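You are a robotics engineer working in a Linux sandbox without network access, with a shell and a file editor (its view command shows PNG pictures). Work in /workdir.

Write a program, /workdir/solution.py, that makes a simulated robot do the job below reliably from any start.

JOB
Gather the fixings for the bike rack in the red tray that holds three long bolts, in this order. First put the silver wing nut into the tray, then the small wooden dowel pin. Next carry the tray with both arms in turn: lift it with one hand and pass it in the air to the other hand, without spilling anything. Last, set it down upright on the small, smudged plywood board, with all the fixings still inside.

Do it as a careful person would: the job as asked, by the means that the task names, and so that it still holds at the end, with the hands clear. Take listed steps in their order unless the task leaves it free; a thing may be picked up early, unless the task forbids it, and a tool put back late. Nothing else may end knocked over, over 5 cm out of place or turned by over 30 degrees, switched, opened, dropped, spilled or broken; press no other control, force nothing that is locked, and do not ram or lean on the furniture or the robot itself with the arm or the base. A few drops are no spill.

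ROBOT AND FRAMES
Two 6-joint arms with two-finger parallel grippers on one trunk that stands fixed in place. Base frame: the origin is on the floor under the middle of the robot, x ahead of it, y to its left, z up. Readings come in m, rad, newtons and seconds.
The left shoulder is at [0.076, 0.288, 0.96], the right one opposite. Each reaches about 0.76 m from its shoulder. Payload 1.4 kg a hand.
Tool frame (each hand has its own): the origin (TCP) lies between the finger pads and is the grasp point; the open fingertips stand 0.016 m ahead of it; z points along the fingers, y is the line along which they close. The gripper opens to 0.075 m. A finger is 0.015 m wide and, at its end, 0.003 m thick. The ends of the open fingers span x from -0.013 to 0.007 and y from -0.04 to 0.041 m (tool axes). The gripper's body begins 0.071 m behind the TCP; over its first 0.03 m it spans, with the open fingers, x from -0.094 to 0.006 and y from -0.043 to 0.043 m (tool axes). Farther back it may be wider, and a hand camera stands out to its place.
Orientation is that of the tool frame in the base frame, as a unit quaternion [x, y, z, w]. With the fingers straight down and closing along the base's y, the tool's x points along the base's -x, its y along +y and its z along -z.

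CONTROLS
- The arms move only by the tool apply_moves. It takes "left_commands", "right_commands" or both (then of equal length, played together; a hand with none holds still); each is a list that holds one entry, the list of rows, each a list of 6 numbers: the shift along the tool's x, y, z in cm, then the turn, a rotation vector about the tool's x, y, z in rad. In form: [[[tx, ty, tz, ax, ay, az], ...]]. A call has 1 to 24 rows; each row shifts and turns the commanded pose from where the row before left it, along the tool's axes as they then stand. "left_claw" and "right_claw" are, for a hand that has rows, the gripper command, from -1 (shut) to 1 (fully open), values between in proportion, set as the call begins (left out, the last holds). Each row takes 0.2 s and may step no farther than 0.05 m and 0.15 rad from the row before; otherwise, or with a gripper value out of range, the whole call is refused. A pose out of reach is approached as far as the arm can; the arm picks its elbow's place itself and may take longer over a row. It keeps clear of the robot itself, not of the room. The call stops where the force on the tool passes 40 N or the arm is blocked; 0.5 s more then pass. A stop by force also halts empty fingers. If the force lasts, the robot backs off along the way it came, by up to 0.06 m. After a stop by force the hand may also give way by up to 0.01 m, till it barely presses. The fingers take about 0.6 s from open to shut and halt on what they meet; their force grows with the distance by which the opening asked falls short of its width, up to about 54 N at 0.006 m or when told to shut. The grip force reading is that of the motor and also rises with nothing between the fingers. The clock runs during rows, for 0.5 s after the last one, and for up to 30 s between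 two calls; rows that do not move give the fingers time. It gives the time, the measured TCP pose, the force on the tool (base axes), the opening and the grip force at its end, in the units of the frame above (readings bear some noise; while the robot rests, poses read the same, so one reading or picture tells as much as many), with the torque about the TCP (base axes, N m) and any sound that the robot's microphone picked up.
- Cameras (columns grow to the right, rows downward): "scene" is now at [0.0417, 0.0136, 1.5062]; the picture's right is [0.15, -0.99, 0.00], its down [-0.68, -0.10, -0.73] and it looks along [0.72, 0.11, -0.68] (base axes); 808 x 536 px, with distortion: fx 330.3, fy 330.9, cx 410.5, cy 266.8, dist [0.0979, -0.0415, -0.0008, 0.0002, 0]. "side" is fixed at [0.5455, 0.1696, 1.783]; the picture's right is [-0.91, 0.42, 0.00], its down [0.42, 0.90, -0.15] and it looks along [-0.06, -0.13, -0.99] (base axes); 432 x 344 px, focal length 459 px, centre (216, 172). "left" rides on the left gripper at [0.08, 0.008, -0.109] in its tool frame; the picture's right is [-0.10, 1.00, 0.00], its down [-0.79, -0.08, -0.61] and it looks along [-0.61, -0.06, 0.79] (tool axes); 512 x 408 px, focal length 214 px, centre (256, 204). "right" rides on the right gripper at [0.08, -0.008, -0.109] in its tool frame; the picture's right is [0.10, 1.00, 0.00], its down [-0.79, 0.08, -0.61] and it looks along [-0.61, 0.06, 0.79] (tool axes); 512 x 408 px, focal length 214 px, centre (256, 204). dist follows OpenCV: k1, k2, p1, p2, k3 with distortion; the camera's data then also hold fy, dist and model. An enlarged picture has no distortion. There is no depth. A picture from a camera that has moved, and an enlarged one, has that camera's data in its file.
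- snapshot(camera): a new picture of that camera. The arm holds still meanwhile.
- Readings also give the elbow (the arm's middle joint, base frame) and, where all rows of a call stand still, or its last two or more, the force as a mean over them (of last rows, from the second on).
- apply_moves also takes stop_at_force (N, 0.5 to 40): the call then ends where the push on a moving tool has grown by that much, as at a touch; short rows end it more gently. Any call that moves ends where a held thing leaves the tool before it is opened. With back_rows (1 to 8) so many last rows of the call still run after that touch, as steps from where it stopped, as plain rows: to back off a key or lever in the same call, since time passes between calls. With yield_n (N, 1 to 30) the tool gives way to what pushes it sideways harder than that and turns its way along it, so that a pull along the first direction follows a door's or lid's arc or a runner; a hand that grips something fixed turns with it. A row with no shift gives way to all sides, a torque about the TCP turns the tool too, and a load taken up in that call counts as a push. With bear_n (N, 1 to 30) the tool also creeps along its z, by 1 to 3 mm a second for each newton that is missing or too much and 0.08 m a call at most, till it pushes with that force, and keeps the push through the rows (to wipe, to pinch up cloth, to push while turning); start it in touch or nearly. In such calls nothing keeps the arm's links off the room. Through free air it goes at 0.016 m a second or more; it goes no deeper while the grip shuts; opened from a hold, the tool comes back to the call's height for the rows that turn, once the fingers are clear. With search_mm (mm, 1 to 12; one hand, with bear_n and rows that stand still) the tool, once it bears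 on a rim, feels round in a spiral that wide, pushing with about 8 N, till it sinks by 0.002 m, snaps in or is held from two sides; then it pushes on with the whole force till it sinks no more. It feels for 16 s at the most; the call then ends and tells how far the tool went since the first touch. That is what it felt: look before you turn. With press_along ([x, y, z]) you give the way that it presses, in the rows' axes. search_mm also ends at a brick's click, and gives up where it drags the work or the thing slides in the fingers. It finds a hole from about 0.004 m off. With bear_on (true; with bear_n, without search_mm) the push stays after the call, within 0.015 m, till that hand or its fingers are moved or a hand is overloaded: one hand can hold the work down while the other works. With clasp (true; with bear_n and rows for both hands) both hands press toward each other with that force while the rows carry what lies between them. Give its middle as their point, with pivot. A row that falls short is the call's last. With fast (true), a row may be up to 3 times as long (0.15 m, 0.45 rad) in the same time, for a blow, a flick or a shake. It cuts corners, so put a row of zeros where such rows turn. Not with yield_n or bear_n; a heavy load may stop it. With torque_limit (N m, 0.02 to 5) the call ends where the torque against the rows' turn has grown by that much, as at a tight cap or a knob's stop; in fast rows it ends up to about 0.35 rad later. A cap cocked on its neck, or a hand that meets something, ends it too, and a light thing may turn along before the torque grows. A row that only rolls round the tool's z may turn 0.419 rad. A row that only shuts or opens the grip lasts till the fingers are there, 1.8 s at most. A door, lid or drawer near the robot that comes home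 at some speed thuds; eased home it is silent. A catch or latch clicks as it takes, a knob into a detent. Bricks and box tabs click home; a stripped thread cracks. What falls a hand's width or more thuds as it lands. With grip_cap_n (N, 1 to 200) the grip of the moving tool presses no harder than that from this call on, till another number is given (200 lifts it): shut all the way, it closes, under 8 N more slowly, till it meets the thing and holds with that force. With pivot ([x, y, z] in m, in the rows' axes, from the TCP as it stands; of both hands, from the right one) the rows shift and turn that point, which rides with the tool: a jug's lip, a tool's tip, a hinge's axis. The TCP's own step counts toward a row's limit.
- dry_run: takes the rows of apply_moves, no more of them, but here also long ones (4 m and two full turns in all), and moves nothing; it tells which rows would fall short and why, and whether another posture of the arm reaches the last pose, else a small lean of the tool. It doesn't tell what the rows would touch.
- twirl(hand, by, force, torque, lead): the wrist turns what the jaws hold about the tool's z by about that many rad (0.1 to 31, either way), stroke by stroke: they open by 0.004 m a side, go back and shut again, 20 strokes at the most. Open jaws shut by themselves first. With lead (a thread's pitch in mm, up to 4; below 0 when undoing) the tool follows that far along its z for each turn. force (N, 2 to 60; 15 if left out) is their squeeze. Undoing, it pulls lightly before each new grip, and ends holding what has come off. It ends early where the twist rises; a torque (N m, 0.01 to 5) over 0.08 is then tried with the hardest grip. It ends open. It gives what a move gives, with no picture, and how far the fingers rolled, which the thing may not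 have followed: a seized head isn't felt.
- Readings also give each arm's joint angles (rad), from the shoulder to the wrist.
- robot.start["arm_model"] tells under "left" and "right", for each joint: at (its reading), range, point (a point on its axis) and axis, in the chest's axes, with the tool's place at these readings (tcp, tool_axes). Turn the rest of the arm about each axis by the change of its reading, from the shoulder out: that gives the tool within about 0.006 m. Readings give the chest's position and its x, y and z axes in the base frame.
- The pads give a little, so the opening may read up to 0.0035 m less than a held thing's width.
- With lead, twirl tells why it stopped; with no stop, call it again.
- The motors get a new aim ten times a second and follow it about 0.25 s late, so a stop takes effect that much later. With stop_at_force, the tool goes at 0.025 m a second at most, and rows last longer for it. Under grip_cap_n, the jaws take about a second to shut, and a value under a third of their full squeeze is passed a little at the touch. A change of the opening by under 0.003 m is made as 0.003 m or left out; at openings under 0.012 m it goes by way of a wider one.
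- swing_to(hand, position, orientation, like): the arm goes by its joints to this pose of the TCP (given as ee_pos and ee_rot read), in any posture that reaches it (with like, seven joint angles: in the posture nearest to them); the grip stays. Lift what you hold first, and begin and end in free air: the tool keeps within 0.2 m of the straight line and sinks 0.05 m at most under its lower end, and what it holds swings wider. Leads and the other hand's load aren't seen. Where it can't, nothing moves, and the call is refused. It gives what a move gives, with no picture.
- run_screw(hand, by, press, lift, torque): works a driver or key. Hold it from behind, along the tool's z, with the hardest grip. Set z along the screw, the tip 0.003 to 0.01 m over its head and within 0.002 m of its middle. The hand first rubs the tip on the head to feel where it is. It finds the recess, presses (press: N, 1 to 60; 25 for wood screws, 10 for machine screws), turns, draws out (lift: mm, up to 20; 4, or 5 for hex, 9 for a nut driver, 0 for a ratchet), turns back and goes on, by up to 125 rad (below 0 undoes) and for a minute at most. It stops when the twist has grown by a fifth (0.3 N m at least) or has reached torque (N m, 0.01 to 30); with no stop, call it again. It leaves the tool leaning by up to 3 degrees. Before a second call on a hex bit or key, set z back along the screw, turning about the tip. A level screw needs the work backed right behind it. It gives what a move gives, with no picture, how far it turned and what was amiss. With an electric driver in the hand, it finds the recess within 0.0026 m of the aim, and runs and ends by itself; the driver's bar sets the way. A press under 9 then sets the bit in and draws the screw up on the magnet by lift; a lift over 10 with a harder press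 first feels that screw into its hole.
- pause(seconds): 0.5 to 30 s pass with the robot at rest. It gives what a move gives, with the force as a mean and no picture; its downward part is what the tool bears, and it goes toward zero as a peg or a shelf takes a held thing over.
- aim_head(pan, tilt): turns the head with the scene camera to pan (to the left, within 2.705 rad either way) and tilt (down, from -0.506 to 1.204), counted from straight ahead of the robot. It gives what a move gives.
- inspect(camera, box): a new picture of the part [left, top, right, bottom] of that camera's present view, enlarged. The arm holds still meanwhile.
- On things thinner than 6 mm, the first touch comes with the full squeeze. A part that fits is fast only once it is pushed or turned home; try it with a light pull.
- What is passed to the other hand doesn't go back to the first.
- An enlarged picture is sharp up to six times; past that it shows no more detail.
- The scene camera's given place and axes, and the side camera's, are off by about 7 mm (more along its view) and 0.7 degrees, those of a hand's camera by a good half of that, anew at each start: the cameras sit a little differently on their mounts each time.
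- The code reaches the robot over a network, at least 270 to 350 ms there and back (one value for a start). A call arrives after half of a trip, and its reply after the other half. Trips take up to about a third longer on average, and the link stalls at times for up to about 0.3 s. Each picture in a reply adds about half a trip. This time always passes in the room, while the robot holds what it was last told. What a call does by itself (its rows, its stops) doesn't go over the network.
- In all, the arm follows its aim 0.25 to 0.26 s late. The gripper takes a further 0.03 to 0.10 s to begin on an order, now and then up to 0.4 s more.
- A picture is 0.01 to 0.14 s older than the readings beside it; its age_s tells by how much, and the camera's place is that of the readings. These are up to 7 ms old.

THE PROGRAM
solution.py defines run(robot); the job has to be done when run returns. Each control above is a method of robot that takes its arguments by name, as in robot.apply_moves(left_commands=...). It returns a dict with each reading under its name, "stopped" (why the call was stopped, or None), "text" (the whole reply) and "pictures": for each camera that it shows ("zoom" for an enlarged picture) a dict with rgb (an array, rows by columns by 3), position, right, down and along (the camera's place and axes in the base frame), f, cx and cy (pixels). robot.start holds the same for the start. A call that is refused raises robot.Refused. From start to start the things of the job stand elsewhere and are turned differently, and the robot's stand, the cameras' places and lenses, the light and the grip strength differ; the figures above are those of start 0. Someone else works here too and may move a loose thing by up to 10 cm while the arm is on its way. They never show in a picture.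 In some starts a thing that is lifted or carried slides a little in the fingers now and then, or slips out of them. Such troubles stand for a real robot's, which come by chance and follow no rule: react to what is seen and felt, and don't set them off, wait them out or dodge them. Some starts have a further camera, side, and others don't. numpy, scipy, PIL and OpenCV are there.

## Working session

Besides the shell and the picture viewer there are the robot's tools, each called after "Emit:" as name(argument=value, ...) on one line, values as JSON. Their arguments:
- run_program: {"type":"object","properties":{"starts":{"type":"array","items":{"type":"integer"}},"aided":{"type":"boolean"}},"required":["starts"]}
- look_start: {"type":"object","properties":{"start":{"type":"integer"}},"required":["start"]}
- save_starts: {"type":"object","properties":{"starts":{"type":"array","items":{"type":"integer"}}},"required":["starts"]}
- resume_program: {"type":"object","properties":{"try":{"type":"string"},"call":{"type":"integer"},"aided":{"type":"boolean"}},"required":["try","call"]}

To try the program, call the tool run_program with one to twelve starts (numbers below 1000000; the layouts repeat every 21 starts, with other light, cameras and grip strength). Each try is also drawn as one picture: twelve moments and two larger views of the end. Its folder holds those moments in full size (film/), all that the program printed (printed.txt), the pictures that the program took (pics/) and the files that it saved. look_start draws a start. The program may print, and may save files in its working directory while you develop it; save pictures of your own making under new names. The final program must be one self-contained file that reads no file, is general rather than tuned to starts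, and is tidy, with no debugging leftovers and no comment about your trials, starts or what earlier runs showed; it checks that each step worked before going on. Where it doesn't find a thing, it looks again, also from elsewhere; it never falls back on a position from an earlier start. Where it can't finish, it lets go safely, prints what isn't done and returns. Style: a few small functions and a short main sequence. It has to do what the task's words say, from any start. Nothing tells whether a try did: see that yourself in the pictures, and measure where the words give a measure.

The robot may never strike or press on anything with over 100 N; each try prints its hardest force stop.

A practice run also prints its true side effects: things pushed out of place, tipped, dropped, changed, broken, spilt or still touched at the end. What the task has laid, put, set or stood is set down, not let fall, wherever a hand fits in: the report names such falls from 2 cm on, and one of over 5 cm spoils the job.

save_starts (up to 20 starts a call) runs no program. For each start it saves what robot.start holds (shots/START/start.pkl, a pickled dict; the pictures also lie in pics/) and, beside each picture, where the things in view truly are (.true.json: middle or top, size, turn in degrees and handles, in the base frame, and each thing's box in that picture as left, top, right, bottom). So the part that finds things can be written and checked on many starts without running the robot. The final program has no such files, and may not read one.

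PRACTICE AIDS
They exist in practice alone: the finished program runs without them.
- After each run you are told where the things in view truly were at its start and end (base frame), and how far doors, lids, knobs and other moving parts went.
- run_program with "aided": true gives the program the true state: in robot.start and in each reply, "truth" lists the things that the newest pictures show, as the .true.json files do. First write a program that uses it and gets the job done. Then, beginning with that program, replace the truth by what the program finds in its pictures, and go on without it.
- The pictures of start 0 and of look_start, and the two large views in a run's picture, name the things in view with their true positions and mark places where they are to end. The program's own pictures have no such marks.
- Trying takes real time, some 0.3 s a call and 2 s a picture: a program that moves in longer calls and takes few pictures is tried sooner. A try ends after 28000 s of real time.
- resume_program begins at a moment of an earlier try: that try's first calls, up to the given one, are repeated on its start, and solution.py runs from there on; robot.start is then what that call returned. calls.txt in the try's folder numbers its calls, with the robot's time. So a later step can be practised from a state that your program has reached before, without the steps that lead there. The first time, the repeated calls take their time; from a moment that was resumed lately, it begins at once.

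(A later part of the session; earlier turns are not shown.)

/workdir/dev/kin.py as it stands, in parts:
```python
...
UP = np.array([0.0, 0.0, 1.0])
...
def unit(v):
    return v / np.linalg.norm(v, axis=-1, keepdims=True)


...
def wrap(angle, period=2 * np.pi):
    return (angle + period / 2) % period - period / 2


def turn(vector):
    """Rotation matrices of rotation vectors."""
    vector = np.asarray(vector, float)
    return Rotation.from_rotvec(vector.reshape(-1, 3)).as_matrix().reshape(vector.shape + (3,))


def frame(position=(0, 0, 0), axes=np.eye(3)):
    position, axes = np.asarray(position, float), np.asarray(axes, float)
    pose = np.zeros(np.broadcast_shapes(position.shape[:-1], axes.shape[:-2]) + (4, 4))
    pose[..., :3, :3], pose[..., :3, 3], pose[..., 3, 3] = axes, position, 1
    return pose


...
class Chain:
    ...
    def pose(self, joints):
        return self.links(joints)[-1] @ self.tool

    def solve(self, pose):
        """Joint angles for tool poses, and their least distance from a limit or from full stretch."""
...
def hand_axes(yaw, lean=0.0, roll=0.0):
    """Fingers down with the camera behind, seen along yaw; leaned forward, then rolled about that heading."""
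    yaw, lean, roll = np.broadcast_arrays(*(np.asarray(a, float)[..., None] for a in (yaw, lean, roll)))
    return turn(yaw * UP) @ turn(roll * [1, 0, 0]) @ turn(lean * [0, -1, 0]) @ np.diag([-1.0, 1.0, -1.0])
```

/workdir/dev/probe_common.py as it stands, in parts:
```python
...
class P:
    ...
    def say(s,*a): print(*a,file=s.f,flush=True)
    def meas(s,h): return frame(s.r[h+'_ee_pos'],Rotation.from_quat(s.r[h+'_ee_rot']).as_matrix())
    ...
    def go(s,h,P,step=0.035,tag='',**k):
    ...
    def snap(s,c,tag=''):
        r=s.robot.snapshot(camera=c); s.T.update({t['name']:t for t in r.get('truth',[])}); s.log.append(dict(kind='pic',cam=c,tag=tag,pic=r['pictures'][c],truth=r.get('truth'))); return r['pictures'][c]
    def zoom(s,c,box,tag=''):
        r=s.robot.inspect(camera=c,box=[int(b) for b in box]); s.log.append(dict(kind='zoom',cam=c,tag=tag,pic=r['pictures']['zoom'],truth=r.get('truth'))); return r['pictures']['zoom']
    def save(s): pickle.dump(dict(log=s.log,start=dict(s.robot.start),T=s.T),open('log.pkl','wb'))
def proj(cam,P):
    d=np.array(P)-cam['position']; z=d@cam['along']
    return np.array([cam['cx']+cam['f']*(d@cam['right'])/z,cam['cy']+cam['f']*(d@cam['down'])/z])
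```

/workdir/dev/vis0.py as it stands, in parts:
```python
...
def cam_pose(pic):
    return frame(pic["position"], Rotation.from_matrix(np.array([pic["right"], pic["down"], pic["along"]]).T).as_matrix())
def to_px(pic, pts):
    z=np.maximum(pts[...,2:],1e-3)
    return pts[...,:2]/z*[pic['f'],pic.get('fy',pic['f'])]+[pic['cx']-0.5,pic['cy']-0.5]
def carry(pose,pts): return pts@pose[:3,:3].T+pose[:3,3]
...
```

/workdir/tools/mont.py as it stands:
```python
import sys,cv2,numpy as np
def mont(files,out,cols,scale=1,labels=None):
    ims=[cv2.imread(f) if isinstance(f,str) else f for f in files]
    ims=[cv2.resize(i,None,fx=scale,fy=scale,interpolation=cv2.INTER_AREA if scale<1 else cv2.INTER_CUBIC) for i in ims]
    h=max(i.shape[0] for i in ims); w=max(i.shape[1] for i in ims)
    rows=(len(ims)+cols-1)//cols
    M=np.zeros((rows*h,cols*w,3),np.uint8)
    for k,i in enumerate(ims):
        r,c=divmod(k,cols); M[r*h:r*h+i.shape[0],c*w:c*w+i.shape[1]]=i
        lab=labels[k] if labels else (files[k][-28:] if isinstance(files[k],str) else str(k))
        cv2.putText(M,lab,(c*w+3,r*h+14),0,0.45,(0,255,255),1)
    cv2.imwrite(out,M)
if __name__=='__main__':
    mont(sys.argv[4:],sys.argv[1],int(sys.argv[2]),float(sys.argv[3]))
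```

```bash
cd /workdir; cut -c1-260 runs/005_start0/trace.txt; P=runs/005_start0/pics; ls $P/*.png | tr '\n' ' '; python3 tools/mont.py view/a.png 3 1 $(ls $P/*.png | tail -n +6 | grep -v scene)
```

```text
l park z 0.9991 err [-3.3 -5.8 -0.9] lag [ -8  19 -25  -1  -8 -10]  F [-0.6, -1.9, -0.3] op 0.0749 0.1
r park z 1.0010 err [-1.8  2.8  1. ] lag [-5  9 -5 -6 -6 -1]  F [-3.3, 4.0, -3.1] op 0.0749 0.2
l  z 0.9004 err [2.3 4.9 3.7] lag [11 10 -3  2  2 -4]  F [-5.4, 2.3, 0.5] op 0.0302 0.1
l  z 0.8130 err [3.8 3.  6.3] lag [ 9  9  9 -8 -1 -2]  F [0.5, 1.3, 2.3] op 0.0302 0.2
l step z 0.8099 err [3.8 2.1 7.2] lag [  7   9  12 -11   1  -4]  F [0.5, 0.3, 2.1] op 0.0302 0.0
l step z 0.8049 err [3.6 2.6 6.2] lag [  7   7  10 -10   1  -2]  F [-0.1, 1.1, 2.1] op 0.0302 0.1
l step z 0.8002 err [3.2 2.  5.5] lag [ 6  7 10 -9  1 -4]  F [0.0, 0.3, 1.3] op 0.0302 0.0
l step z 0.7965 err [3.4 1.5 5.8] lag [ 6  7 10 -9  1 -4]  F [0.0, 0.2, 2.1] op 0.0302 0.1
l step z 0.7930 err [3.6 1.6 6.3] lag [  6   8  11 -12   1  -4]  F [1.2, 1.3, 1.4] op 0.0302 0.0
l step z 0.7892 err [ 2.1 -0.2  6.5] lag [  2  10  10 -11   1  -4]  F [0.0, 0.6, 0.8] op 0.0302 0.1
l step z 0.7839 err [ 2.7 -0.1  5.2] lag [  2   6  12 -11   1  -4]  F [0.5, 0.2, 1.3] op 0.0302 0.1
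l step z 0.7805 err [ 2.3 -0.   5.8] lag [ 2  9  6 -6  1 -4]  F [0.1, 0.4, 0.7] op 0.0302 0.1
l step z 0.7781 err [ 3.  -0.5  7.4] lag [ 2 12  8 -9  1 -4]  F [-0.1, 0.1, 1.2] op 0.0302 0.0
l step z 0.7777 err [ 3.1 -0.4 11. ] lag [  2  18  11 -20   1  -4]  F [-3.9, 1.7, 5.6] op 0.0302 0.1
l step z 0.7777 err [ 2.9 -0.6 15. ] lag [  0  27  13 -30  -1  -4]  F [-0.6, 0.4, 5.0] op 0.03 0.1
l step z 0.7772 err [ 2.8 -0.3 18.5] lag [  2  35  16 -41   1  -4]  F [0.5, 1.5, 7.8] op 0.03 0.1
l step z 0.7770 err [ 3.  -0.  22.3] lag [  2  44  17 -50   1  -4]  F [-0.1, 0.5, 10.6] op 0.03 0.1
l step z 0.7768 err [ 3.  -0.  26.1] lag [  2  53  19 -59   1  -4]  F [-0.2, -0.2, 12.5] op 0.03 0.1
l step z 0.7766 err [ 2.7 -0.4 29.9] lag [  2  62  20 -70  -1  -4]  F [-3.5, 2.2, 13.5] op 0.03 0.1
l up z 0.7769 err [ 3.   0.1 25.2] lag [  2  51  18 -56   1  -2]  F [-2.3, 0.8, 11.5] op 0.03 0.0
l up z 0.7771 err [ 2.8 -0.2 20.4] lag [  2  40  16 -45   1  -2]  F [-1.0, 1.5, 9.7] op 0.03 0.0
l up z 0.7773 err [ 3.  -0.5 15.6] lag [  2  31  13 -31   1  -2]  F [-3.6, 2.1, 7.2] op 0.03 0.0
l up z 0.7777 err [ 2.9 -0.6 11. ] lag [  2  20  10 -17   1  -2]  F [-0.1, 0.1, 4.8] op 0.03 0.1
l up z 0.7778 err [ 3.  -0.   6.1] lag [ 2 11  6 -5  1 -2]  F [1.6, -0.1, 2.7] op 0.0302 0.1
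l up z 0.7780 err [ 3.  -0.1  1.3] lag [ 2  1  2  9  1 -2]  F [2.5, -1.9, 0.4] op 0.0302 0.0
l  z 0.8868 err [-3.5  2.5 -9.9] lag [  2  -8 -24  14   1  -2]  F [2.1, 1.8, -5.2] op 0.0302 0.0
l ref z 0.8214 err [-2.5  2.9  4.7] lag [  4  26 -26   9   1  -2]  F [0.7, 0.0, 2.8] op 0.0302 0.1
l stop2 z 0.8196 err [-2.8  3.3 82.9] lag [   4  181   43 -218    1   -2] stopped in row 2 (left hand): the force on the tool changed by as much as was asked; the commanded pose now lies on the row's line, as far along as the tool got F [-0.6, 0.9, 0.2] op 0.0
l still z 0.8204 err [-2.  -0.1  0.8] lag [ -2  -2   8 -16   3   4]  F [-6.4, 3.7, -0.3] op 0.0302 0.0
l  z 0.8891 err [ 1.   0.1 -7.6] lag [  2 -32  25 -15   4   2]  F [0.4, 0.7, -2.5] op 0.0302 0.0
l ref z 0.8233 err [ 3.4 -1.6  6.6] lag [  0  -2  33 -30   2   2]  F [2.7, -0.5, 1.2] op 0.0302 0.1
l stop4 z 0.8216 err [ 2.6 -1.4 84.9] lag [   0  155  100 -257    2    2] stopped in row 2 (left hand): the force on the tool changed by as much as was asked; the commanded pose now lies on the row's line, as far along as the tool got F [-1.3, 1.1, -1.4] op 0.
l still z 0.8212 err [-0.9  0.7 -0.4] lag [-1  0  0 -4 -7  2]  F [1.1, 0.7, -0.4] op 0.0302 0.0
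l  z 0.8912 err [-2.7  0.9 -5.5] lag [ -1 -13   4 -12  -1   2]  F [-4.4, 2.2, -3.4] op 0.0302 0.1
l ref z 0.8246 err [ 1.4 -2.   7.9] lag [ -3   7  21 -26  -3   0]  F [1.8, -0.8, 2.5] op 0.0302 0.0
l  z 0.8907 err [-2.  -0.4 -6. ] lag [ -3 -16   6  -8  -1   2]  F [-2.0, 0.7, -2.4] op 0.0302 0.1
swing 53.7 [-0.00036115  0.00037365  0.11446302]
l ref z 0.8227 err [ 2.1 -1.4  6. ] lag [ -1   5  14 -12  -1   0]  F [3.3, -2.1, 0.0] op 0.0302 0.0
l  z 0.8891 err [-1.2  1.7 -7.6] lag [  2 -11 -10   9  -1   2]  F [1.3, -0.6, -4.6] op 0.0302 0.0
l  z 0.8806 err [2.6 1.6 6.6] lag [ -1  -5  34 -19 -11  -9]  F [-13.7, -1.7, -1.8] op 0.0343 0.0
l  z 0.8226 err [1.7 0.2 8.6] lag [ -1  10  11 -13  -6  -7]  F [1.0, -0.2, 1.5] op 0.0343 0.0
l  z 0.7940 err [ 2.6 -0.4  8.6] lag [ -3   9  13 -12  -6  -7]  F [-0.4, -0.5, 2.7] op 0.0343 0.0
l shut z 0.7953 err [ 2.2 -5.   9.9] lag [  1  11  13 -14  31 -21]  F [0.9, 1.6, 3.6] op 0.0036 54.2
{'name': 'bolt tray', 'centre': [0.586, 0.247, 0.783], 'size': [0.16, 0.11, 0.04], 'yaw': -118.0, 'tilt': 1, 'foot_top_z': [0.762, 0.804]}
l lift z 0.8334 err [ -7.7   1.8 -22. ] lag [  2 -34 -11  -3  -6   7]  F [-1.5, -0.6, -5.2] op 0.0024 54.4
{'name': 'bolt tray', 'centre': [0.576, 0.255, 0.812], 'size': [0.16, 0.11, 0.04], 'yaw': -117.0, 'tilt': 8, 'foot_top_z': [0.779, 0.845]}
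l carry z 0.8538 err [ -9.6   7.2 -16.2] lag [  2 -26 -12 -21   1  11]  F [1.4, 0.8, -3.2] op 0.0024 53.9
{'name': 'bolt tray', 'centre': [0.459, 0.009, 0.829], 'size': [0.16, 0.11, 0.04], 'yaw': -90.0, 'tilt': 9, 'foot_top_z': [0.795, 0.862]}
r  z 0.9213 err [-6.4  0.5  1.3] lag [ -7  16 -12 -14  -6  -2]  F [-6.7, -3.0, -1.6] op 0.0341 0.1
0.55 -0.078 every row is in reach
0.55 -0.05 right hand would fall short: row 8 (row 8: the arm would meet the other arm; short by 0.016 m and 0.0 rad; no clear posture reaches the last pose from here; it does with the tool turned by [0.0, 0.262, 0.0] rad about the base axes)
0.55 -0.03 right hand would fall short: row 8, 9 (row 8: the arm would meet the other arm; short by 0.016 m and 0.0 rad; no clear posture reaches the last pose from here; it does with the tool turned by [0.157, 0.192, 0.087] rad about the base axes)
0.55 -0.01 right hand would fall short: row 8, 9, 10 (row 8: the arm would meet the other arm; short by 0.016 m and 0.0 rad; no clear posture reaches the last pose from here; it does with the tool turned by [0.314, 0.367, 0.192] rad about the base axes)
0.55 0.01 right hand would fall short: row 8, 9, 10, 11 (row 8: the arm would meet the other arm; short by 0.016 m and 0.0 rad; no clear posture reaches the last pose from here; it does with the tool turned by [0.314, 0.367, 0.192] rad about the base axes)
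0.2 -0.078 every row is in reach
0.2 -0.05 every row is in reach
0.2 -0.03 every row is in reach
0.2 -0.01 right hand would fall short: row 9, 10 (row 9: the arm would meet the other arm; short by 0.008 m and 0.017 rad; no clear posture reaches the last pose from here; it does with the tool turned by [0.175, 0.192, 0.035] rad about the base axes)
0.2 0.01 right hand would fall short: row 9, 10, 11 (row 9: the arm would meet the other arm; short by 0.014 m and 0.017 rad; no clear posture reaches the last pose from here; it does with the tool turned by [0.262, 0.0, 0.052] rad about the base axes)
r  z 0.9211 err [-2.2 -0.6  1.1] lag [ -1  10 -12   3   1   2]  F [-4.7, -4.7, -1.4] op 0.0341 0.1
runs/005_start0/pics/000_left.png runs/005_start0/pics/000_right.png runs/005_start0/pics/000_scene.png runs/005_start0/pics/000_side.png runs/005_start0/pics/005_scene.png runs/005_start0/pics/027_left.png runs/005_start0/pics/054_left.png runs/005_start0/pics/057_left.png runs/005_start0/pics/060_left.png runs/005_start0/pics/062_left.png runs/005_start0/pics/063_scene.png runs/005_start0/pics/066_left.png runs/005_start0/pics/067_scene.png runs/005_start0/pics/068_zoom.png runs/005_start0/pics/070_right.png runs/005_start0/pics/084_right.png runs/005_start0/pics/085_left.png runs/005_start0/pics/086_side.png runs/005_start0/pics/087_zoom.png 
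```

View /workdir/view/a.png

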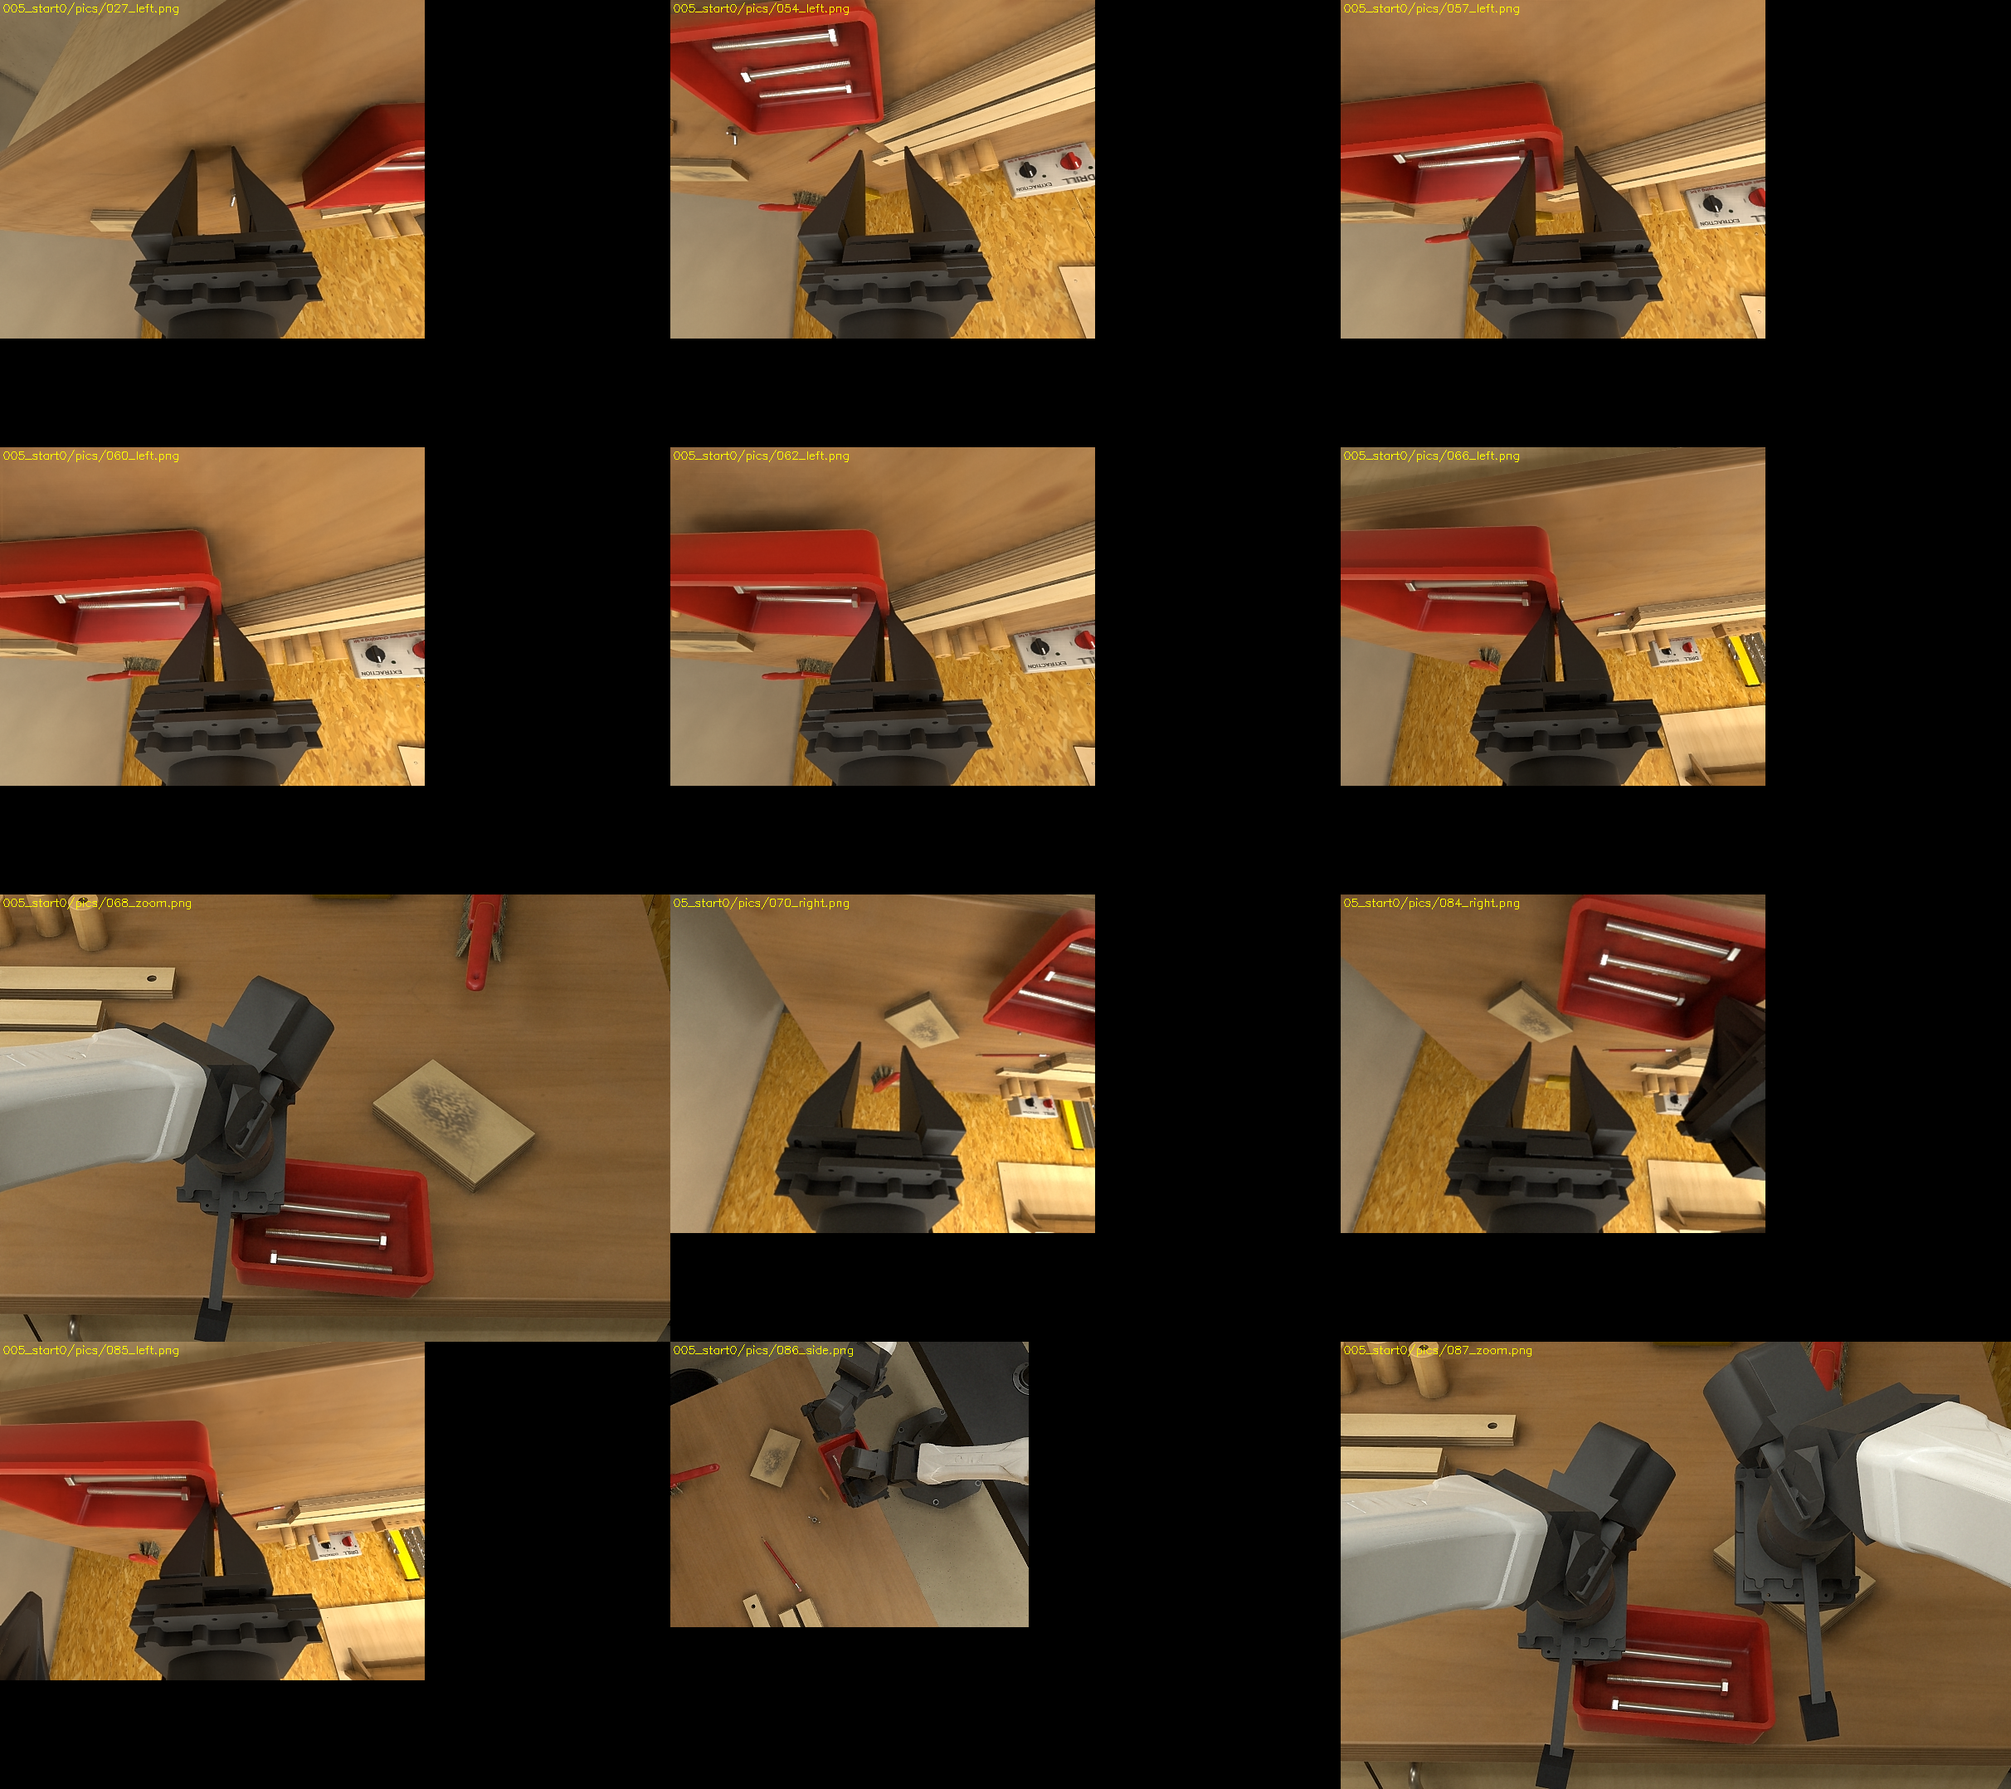

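```bash
cd /workdir; cat > dev/path0.py <<'E'
def to_coords(pose, base):
    x, y = pose[:2, 3] - base[:2]
    yaw, roll, pitch = Rotation.from_matrix(pose[:3, :3] @ np.diag([-1.0, 1, -1])).as_euler("ZXY")
    az = np.arctan2(y, x)
    return np.array([az, np.hypot(x, y), pose[2, 3], wrap(yaw - az), -pitch, roll])
def from_coords(c, base):
    return frame(np.stack([base[0] + c[:, 1] * np.cos(c[:, 0]), base[1] + c[:, 1] * np.sin(c[:, 0]), c[:, 2]], 1), hand_axes(c[:, 0] + c[:, 3], c[:, 4], c[:, 5]))
def arc_rows(s,h,P,step=0.035):
    b=s.C[h].points[0]; a=to_coords(s.cmd[h],b); c=to_coords(P,b)
    for n in range(1,25):
        W=from_coords(np.linspace(a,c,n+1),b); D=np.linalg.inv(W[:-1])@W[1:]
        rv=Rotation.from_matrix(D[:,:3,:3]).as_rotvec()
        if np.linalg.norm(D[:,:3,3],axis=1).max()<=step and np.linalg.norm(rv,axis=1).max()<=min(.145,step*4): break
    return np.c_[100*D[:,:3,3],rv].tolist()
P.rows=arc_rows
E
cat > dev/probe4.py <<'E'
def run(robot):
    p=P(robot); go=p.go
    for h in p.C: go(h,p.park[h],tag='park')
    robot.aim_head(pan=0.0,tilt=0.95); cam=p.snap('scene','full')
    def box(x0,x1,y0,y1):
        u=np.array([proj(cam,[x,y,0.762]) for x in(x0,x1) for y in(y0,y1)]); return [*u.min(0),*u.max(0)]
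    p.zoom('scene',box(.33,.82,-.46,.5),'all')
    p.zoom('scene',box(.35,.76,-.02,.48),'tileL'); p.zoom('scene',box(.35,.76,-.42,.08),'tileR')
    T=dict(p.T)
    def pick(h,c,yaws,hz,lean0=0.3):
        g=np.array(np.meshgrid(yaws,np.arange(-30,31,5),np.arange(0,46,5),np.arange(-20,21,2.5))).reshape(4,-1)
        R=hand_axes(np.radians(g[0]+g[1]),np.radians(g[2]),np.radians(g[3])); q=np.array([*c[:2],0.762])-R[...,2]*0.016
        ok=np.minimum(p.C[h].solve(frame(q+[0,0,hz[0]],R))[1],p.C[h].solve(frame(q+[0,0,hz[1]],R))[1])>0.08
        k=((g[1]/20)**2+((g[2]-10)/35)**2+(g[3]/8)**2+1e3*~ok).argmin()
        return frame(q[k],R[k]) if ok[k] else None
    for h,n in(('left','bolt tray'),('right','rough plywood blank')):
        c=np.array(T[n]['centre']); b=p.C[h].points[0]; az=np.arctan2(*(c-b)[1::-1])
        G=pick(h,c+0.01*np.array([np.cos(az),np.sin(az),0]),[np.degrees(az)],(.11,.11))
        go(h,frame([0,0,.11])@G,tag=n); p.snap(h,n); p.zoom(h,[156,90,356,250],'fingers')
        if h=='left':
            for m in('wing nut','dowel pin'):
                for k in range(2):
                    t=p.T[m]; G=pick(h,t['centre'],[t['yaw'],t['yaw']+180],(0.02,.08))
                    if G is None: break
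                    go(h,frame([0,0,.09])@G,left_claw=-0.1,tag=m); pic=p.snap(h,m)
                    if np.linalg.norm(np.array(p.T[m]['centre'])-t['centre'])>0.005: p.say('MOVED at hover',m); continue
                    u=proj(pic,t['centre']); p.zoom(h,[u[0]-80,max(0,u[1]-64),u[0]+80,max(0,u[1]-64)+128],m)
                    go(h,frame([0,0,.032])@G,tag=m); p.snap(h,m); p.zoom(h,[176,70,336,198],m)
                    go(h,frame([0,0,.09])@G); break
        go(h,p.park[h],tag='park')
    p.snap('scene','end')
    for n in T:
        if n!='long bolt' and np.linalg.norm(np.array(p.T[n]['centre'])-T[n]['centre'])>0.003: p.say('MOVED',n,T[n],p.T[n])
    p.save()
E
cat > dev/probe5.py <<'E'
def run(robot):
    p=P(robot); go=p.go
    for h in p.C: go(h,p.park[h],tag='park')
    robot.aim_head(pan=0.3,tilt=0.6); cam=p.snap('scene','full')
    at=np.array([0.55,0.25,1.12]); y=unit(at-cam['position']); z=unit(np.cross(np.cross(y,UP),y)); 
    for k,R in enumerate([np.array([np.cross(y,z),y,z]).T,np.array([np.cross(-y,z),-y,z]).T,np.array([-y,np.cross(z,-y),z]).T]):
        try: p.r=robot.swing_to(hand='left',position=list(at),orientation=list(Rotation.from_matrix(R).as_quat()))
        except robot.Refused as e: p.say(e); continue
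        p.r=robot.apply_moves(left_commands=[[[0]*6]*4],left_claw=-0.6)
        cam=p.snap('scene'); u=proj(cam,at-0.04*z); p.zoom('scene',[u[0]-75,u[1]-50,u[0]+75,u[1]+50]); p.log[-1]['tool']=p.meas('left')
    p.save()
E
cat dev/kin.py dev/probe_common.py dev/path0.py dev/probe5.py > solution.py
```

```text
(no output)
```

Emit:
run_program(starts=[0], aided=true)

```text
start 0: the program ran to its end; ended at 11 s after 7 calls; force stops 0; side effects: none; picture: runs/006_start0/film.png
truly, at the start (base frame, m): wing nut middle [0.604, 0.082, 0.772], turned 129.0 degrees; bolt tray middle [0.587, 0.252, 0.782], turned -117.0 degrees; dowel pin middle [0.549, 0.029, 0.767], turned 102.0 degrees; rough plywood blank middle [0.628, -0.113, 0.771], turned -136.0 degrees; long bolt middle [0.561, 0.262, 0.773], turned -117.0 degrees
truly, at the end (base frame, m): wing nut middle [0.604, 0.082, 0.772], turned 129.0 degrees; bolt tray middle [0.587, 0.252, 0.782], turned -117.0 degrees; dowel pin middle [0.549, 0.029, 0.767], turned 102.0 degrees; rough plywood blank middle [0.628, -0.113, 0.771], turned -136.0 degrees; long bolt middle [0.561, 0.262, 0.773], turned -117.0 degrees
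```

```bash
cd /workdir; cat runs/006_start0/trace.txt | cut -c1-250; python3 - <<'E'
s=open('dev/probe5.py').read()
s=s.replace("for k,R in enumerate([np.array([np.cross(y,z),y,z]).T,np.array([np.cross(-y,z),-y,z]).T,np.array([-y,np.cross(z,-y),z]).T]):",
"""Rs=[]
    for sg in (1,-1):
        Z=np.array([turn(y*a)@z for a in np.radians(np.arange(0,360,10))]); c=np.stack([np.cross(sg*y,Z),sg*y+0*Z,Z],-1); m=p.C['left'].solve(frame(at,c))[1]; p.say(m.max()); Rs.append(c[m.argmax()])
    for k,R in enumerate(Rs):
        z=R[:,2]""").replace("[0.55,0.25,1.12]","[0.55,0.0,1.12]").replace("pan=0.3","pan=0.0")
open('dev/probe5.py','w').write(s)
E
cat dev/kin.py dev/probe_common.py dev/path0.py dev/probe5.py > solution.py
```

```text
l park z 1.0043 err [-2.8  1.   4.3] lag [  5   7   8 -13  -4   2]  F [-1.2, -2.6, -1.0] op 0.0749 0.1
r park z 1.0009 err [ 1.9 -1.8  0.9] lag [ -3 -17  23 -13  -8  -6]  F [4.2, -2.4, 2.6] op 0.0749 0.0
it found no way there; nothing moved
it found no way there; nothing moved
it found no way there; nothing moved
```

Emit:
run_program(starts=[0], aided=true)

```text
start 0: the program ran to its end; ended at 11 s after 6 calls; force stops 0; side effects: none; picture: runs/007_start0/film.png
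truly, at the start (base frame, m): wing nut middle [0.604, 0.082, 0.772], turned 129.0 degrees; bolt tray middle [0.587, 0.252, 0.782], turned -117.0 degrees; dowel pin middle [0.549, 0.029, 0.767], turned 102.0 degrees; rough plywood blank middle [0.628, -0.113, 0.771], turned -136.0 degrees; long bolt middle [0.561, 0.262, 0.773], turned -117.0 degrees
truly, at the end (base frame, m): wing nut middle [0.604, 0.082, 0.772], turned 129.0 degrees; bolt tray middle [0.587, 0.252, 0.782], turned -117.0 degrees; dowel pin middle [0.549, 0.029, 0.767], turned 102.0 degrees; rough plywood blank middle [0.628, -0.113, 0.771], turned -136.0 degrees; long bolt middle [0.561, 0.262, 0.773], turned -117.0 degrees
```

```bash
cd /workdir; cat > dev/probe5.py <<'E'
def run(robot):
    p=P(robot); go=p.go
    for h in p.C: go(h,p.park[h],tag='park')
    robot.aim_head(pan=0.0,tilt=0.6); cam=p.snap('scene','full')
    at=np.array([0.50,-0.05,1.12]); y=unit(at-cam['position']); el=np.arcsin(-y[2])
    for roll in (el,el-np.pi/2):
        G=frame(at,hand_axes(-1.67,1.57,roll)); p.say(p.C['left'].solve(G), G[:3,:3].T@y)
        go('left',frame([0.45,0.2,1.08],hand_axes(-0.8,1.0,0)),left_claw=-0.6,step=.04); go('left',G,step=.04)
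        cam=p.snap('scene'); u=proj(cam,at-0.04*G[:3,2]); p.zoom('scene',[u[0]-75,u[1]-50,u[0]+75,u[1]+50]); p.log[-1]['tool']=p.meas('left')
        u=proj(cam,at-0.12*G[:3,2]); p.zoom('scene',[u[0]-150,u[1]-100,u[0]+150,u[1]+100]); p.log[-1]['tool']=p.meas('left')
    p.save()
E
cat dev/kin.py dev/probe_common.py dev/path0.py dev/probe5.py > solution.py
```

```text
(no output)
```

Emit:
run_program(starts=[0], aided=true)

```text
start 0: the program ran to its end; ended at 25 s after 14 calls; force stops 0; side effects: none; picture: runs/008_start0/film.png
truly, at the start (base frame, m): wing nut middle [0.604, 0.082, 0.772], turned 129.0 degrees; bolt tray middle [0.587, 0.252, 0.782], turned -117.0 degrees; dowel pin middle [0.549, 0.029, 0.767], turned 102.0 degrees; rough plywood blank middle [0.628, -0.113, 0.771], turned -136.0 degrees; long bolt middle [0.561, 0.262, 0.773], turned -117.0 degrees
truly, at the end (base frame, m): wing nut middle [0.604, 0.082, 0.772], turned 129.0 degrees; bolt tray middle [0.587, 0.252, 0.782], turned -117.0 degrees; dowel pin middle [0.549, 0.029, 0.767], turned 102.0 degrees; rough plywood blank middle [0.628, -0.113, 0.771], turned -136.0 degrees
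```

```bash
cd /workdir; cat runs/008_start0/trace.txt | cut -c1-250; cat > tools/t_side.py <<'E'
exec(open('dev/kin.py').read()); exec(open('dev/vis0.py').read())
import pickle,sys
sys.path.insert(0,'tools'); from mont import mont
L=pickle.load(open('runs/008_start0/log.pkl','rb')); ims=[]
for k,e in enumerate([e for e in L['log'] if 'tool' in e]):
    pic=e['pic']; M=np.linalg.inv(cam_pose(pic))@e['tool']; ax=np.argmax(abs(M[2,:2])); s=(5000 if k%2==0 else 2200)
    U,V=np.meshgrid(np.arange(800),np.arange(560)); z=(U-(650 if k%2==0 else 700))/s; o=(V-280)/s
    pts=np.stack([o*(ax==1),o*(ax==0),z],-1)
    if ax==1: pts[...,1]=-0.009*np.sign(M[2,1])
    px=to_px(pic,carry(M,pts)).astype(np.float32); im=cv2.remap(pic['rgb'][...,::-1],px[...,0],px[...,1],cv2.INTER_CUBIC)
    im=(255*(im/255.)**0.6).astype(np.uint8); st=int(s*(0.01 if k%2==0 else 0.05))
    im[280%st::st,::3]=(0,255,0); im[::3,(650 if k%2==0 else 700)%st::st]=(0,255,0); cv2.circle(im,(650 if k%2==0 else 700,280),4,(0,0,255),-1); ims.append(im)
mont(ims,'view/a.png',2,1)
E
python3 tools/t_side.py
```

```text
l park z 1.0043 err [-2.8  1.   4.3] lag [  5   7   8 -13  -4   2]  F [-1.2, -2.6, -1.0] op 0.0749 0.1
r park z 1.0009 err [ 1.9 -1.8  0.9] lag [ -3 -17  23 -13  -8  -6]  F [4.2, -2.4, 2.6] op 0.0749 0.0
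(array([ 0.40176729,  0.47775171,  1.49723213, -0.40211843,  0.30314983,
       -0.72500876]), np.float64(0.2682398283421741)) [0.99220907 0.1242415  0.00923131]
l  z 1.0763 err [ 0.8  3.3 -3.7] lag [ 5 -5 -5  0 -6  1]  F [3.4, 1.9, 3.6] op 0.0154 0.1
l  z 1.1227 err [0.6 4.8 2.7] lag [  8  14 -11  -2  -6   3]  F [1.2, -0.5, 1.7] op 0.0154 0.0
(array([ 0.36634086,  0.73914842,  1.09426522, -0.26055281,  0.26653821,
        0.84577061]), np.float64(0.23162820981980237)) [-0.12424819  0.9922161   0.00834224]
l  z 1.0748 err [ 1.5  0.3 -5.2] lag [  5 -14  -1   0  12  12]  F [-2.0, -0.8, -3.7] op 0.0154 0.2
l  z 1.1226 err [-0.8  2.3  2.6] lag [  3  16 -18   1  -7   1]  F [-10.2, 4.9, -2.0] op 0.0154 0.1
```

View /workdir/view/a.png

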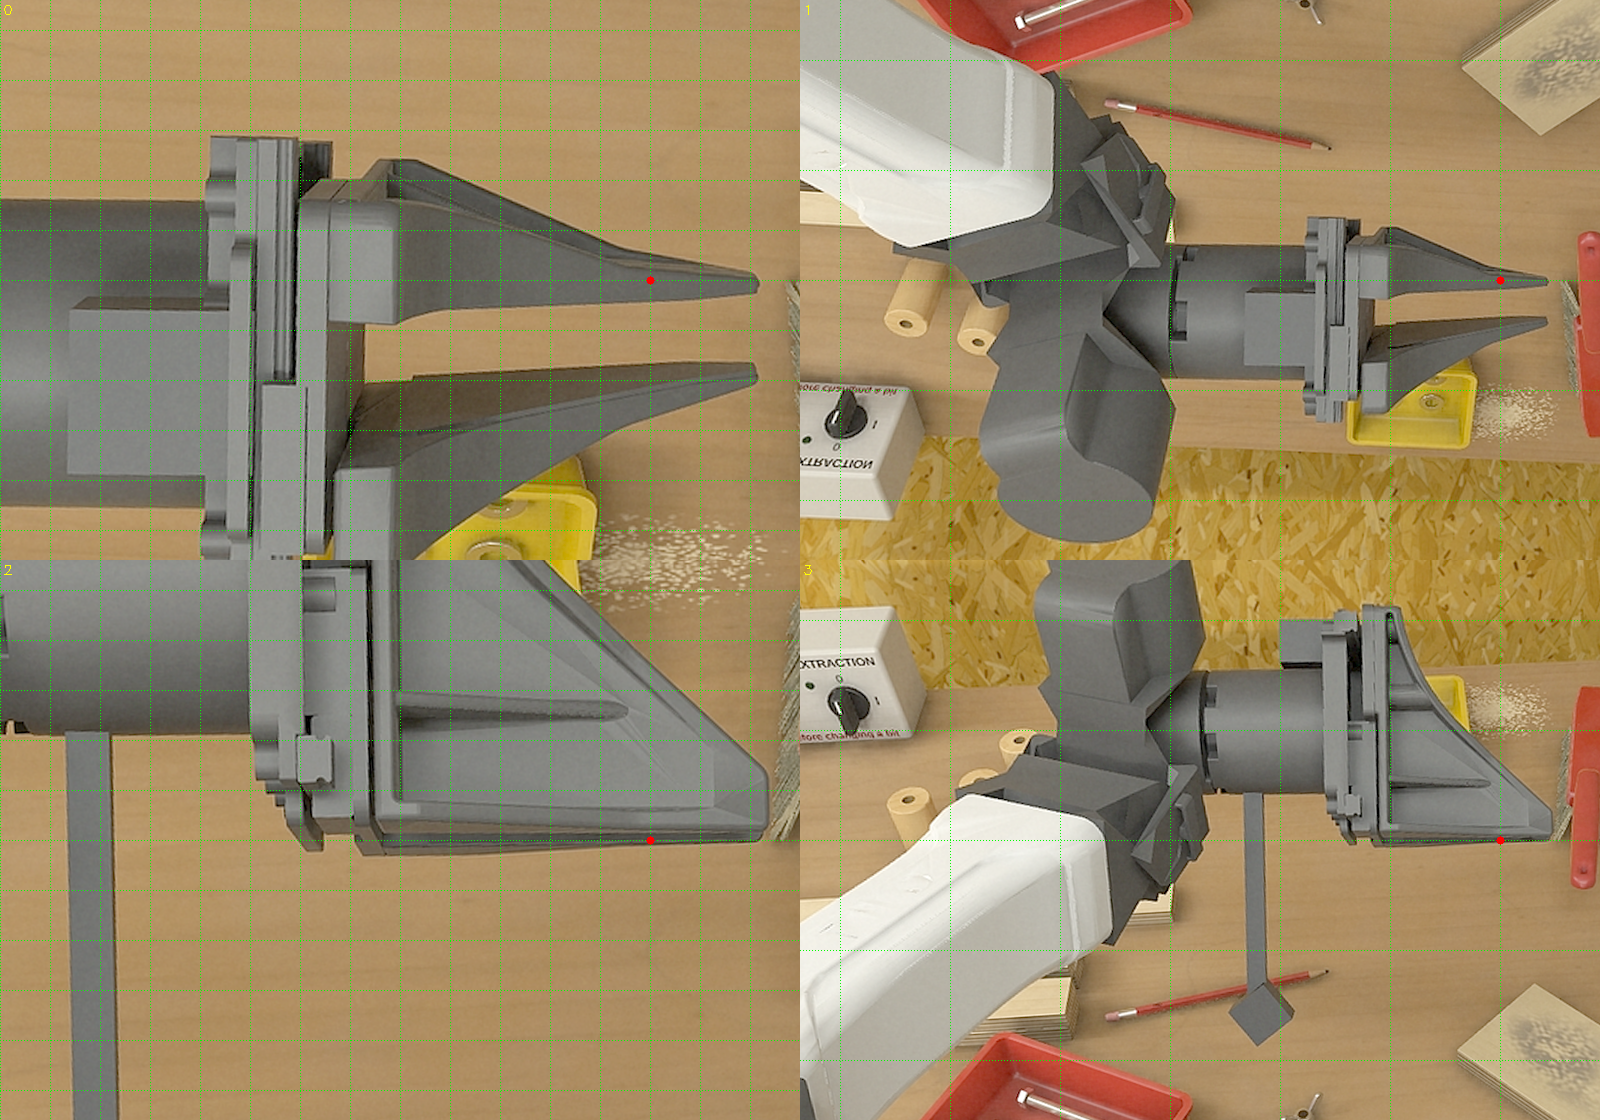

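```bash
cd /workdir; cat dev/kin.py dev/probe_common.py dev/path0.py dev/probe4.py > solution.py
```

```text
(no output)
```

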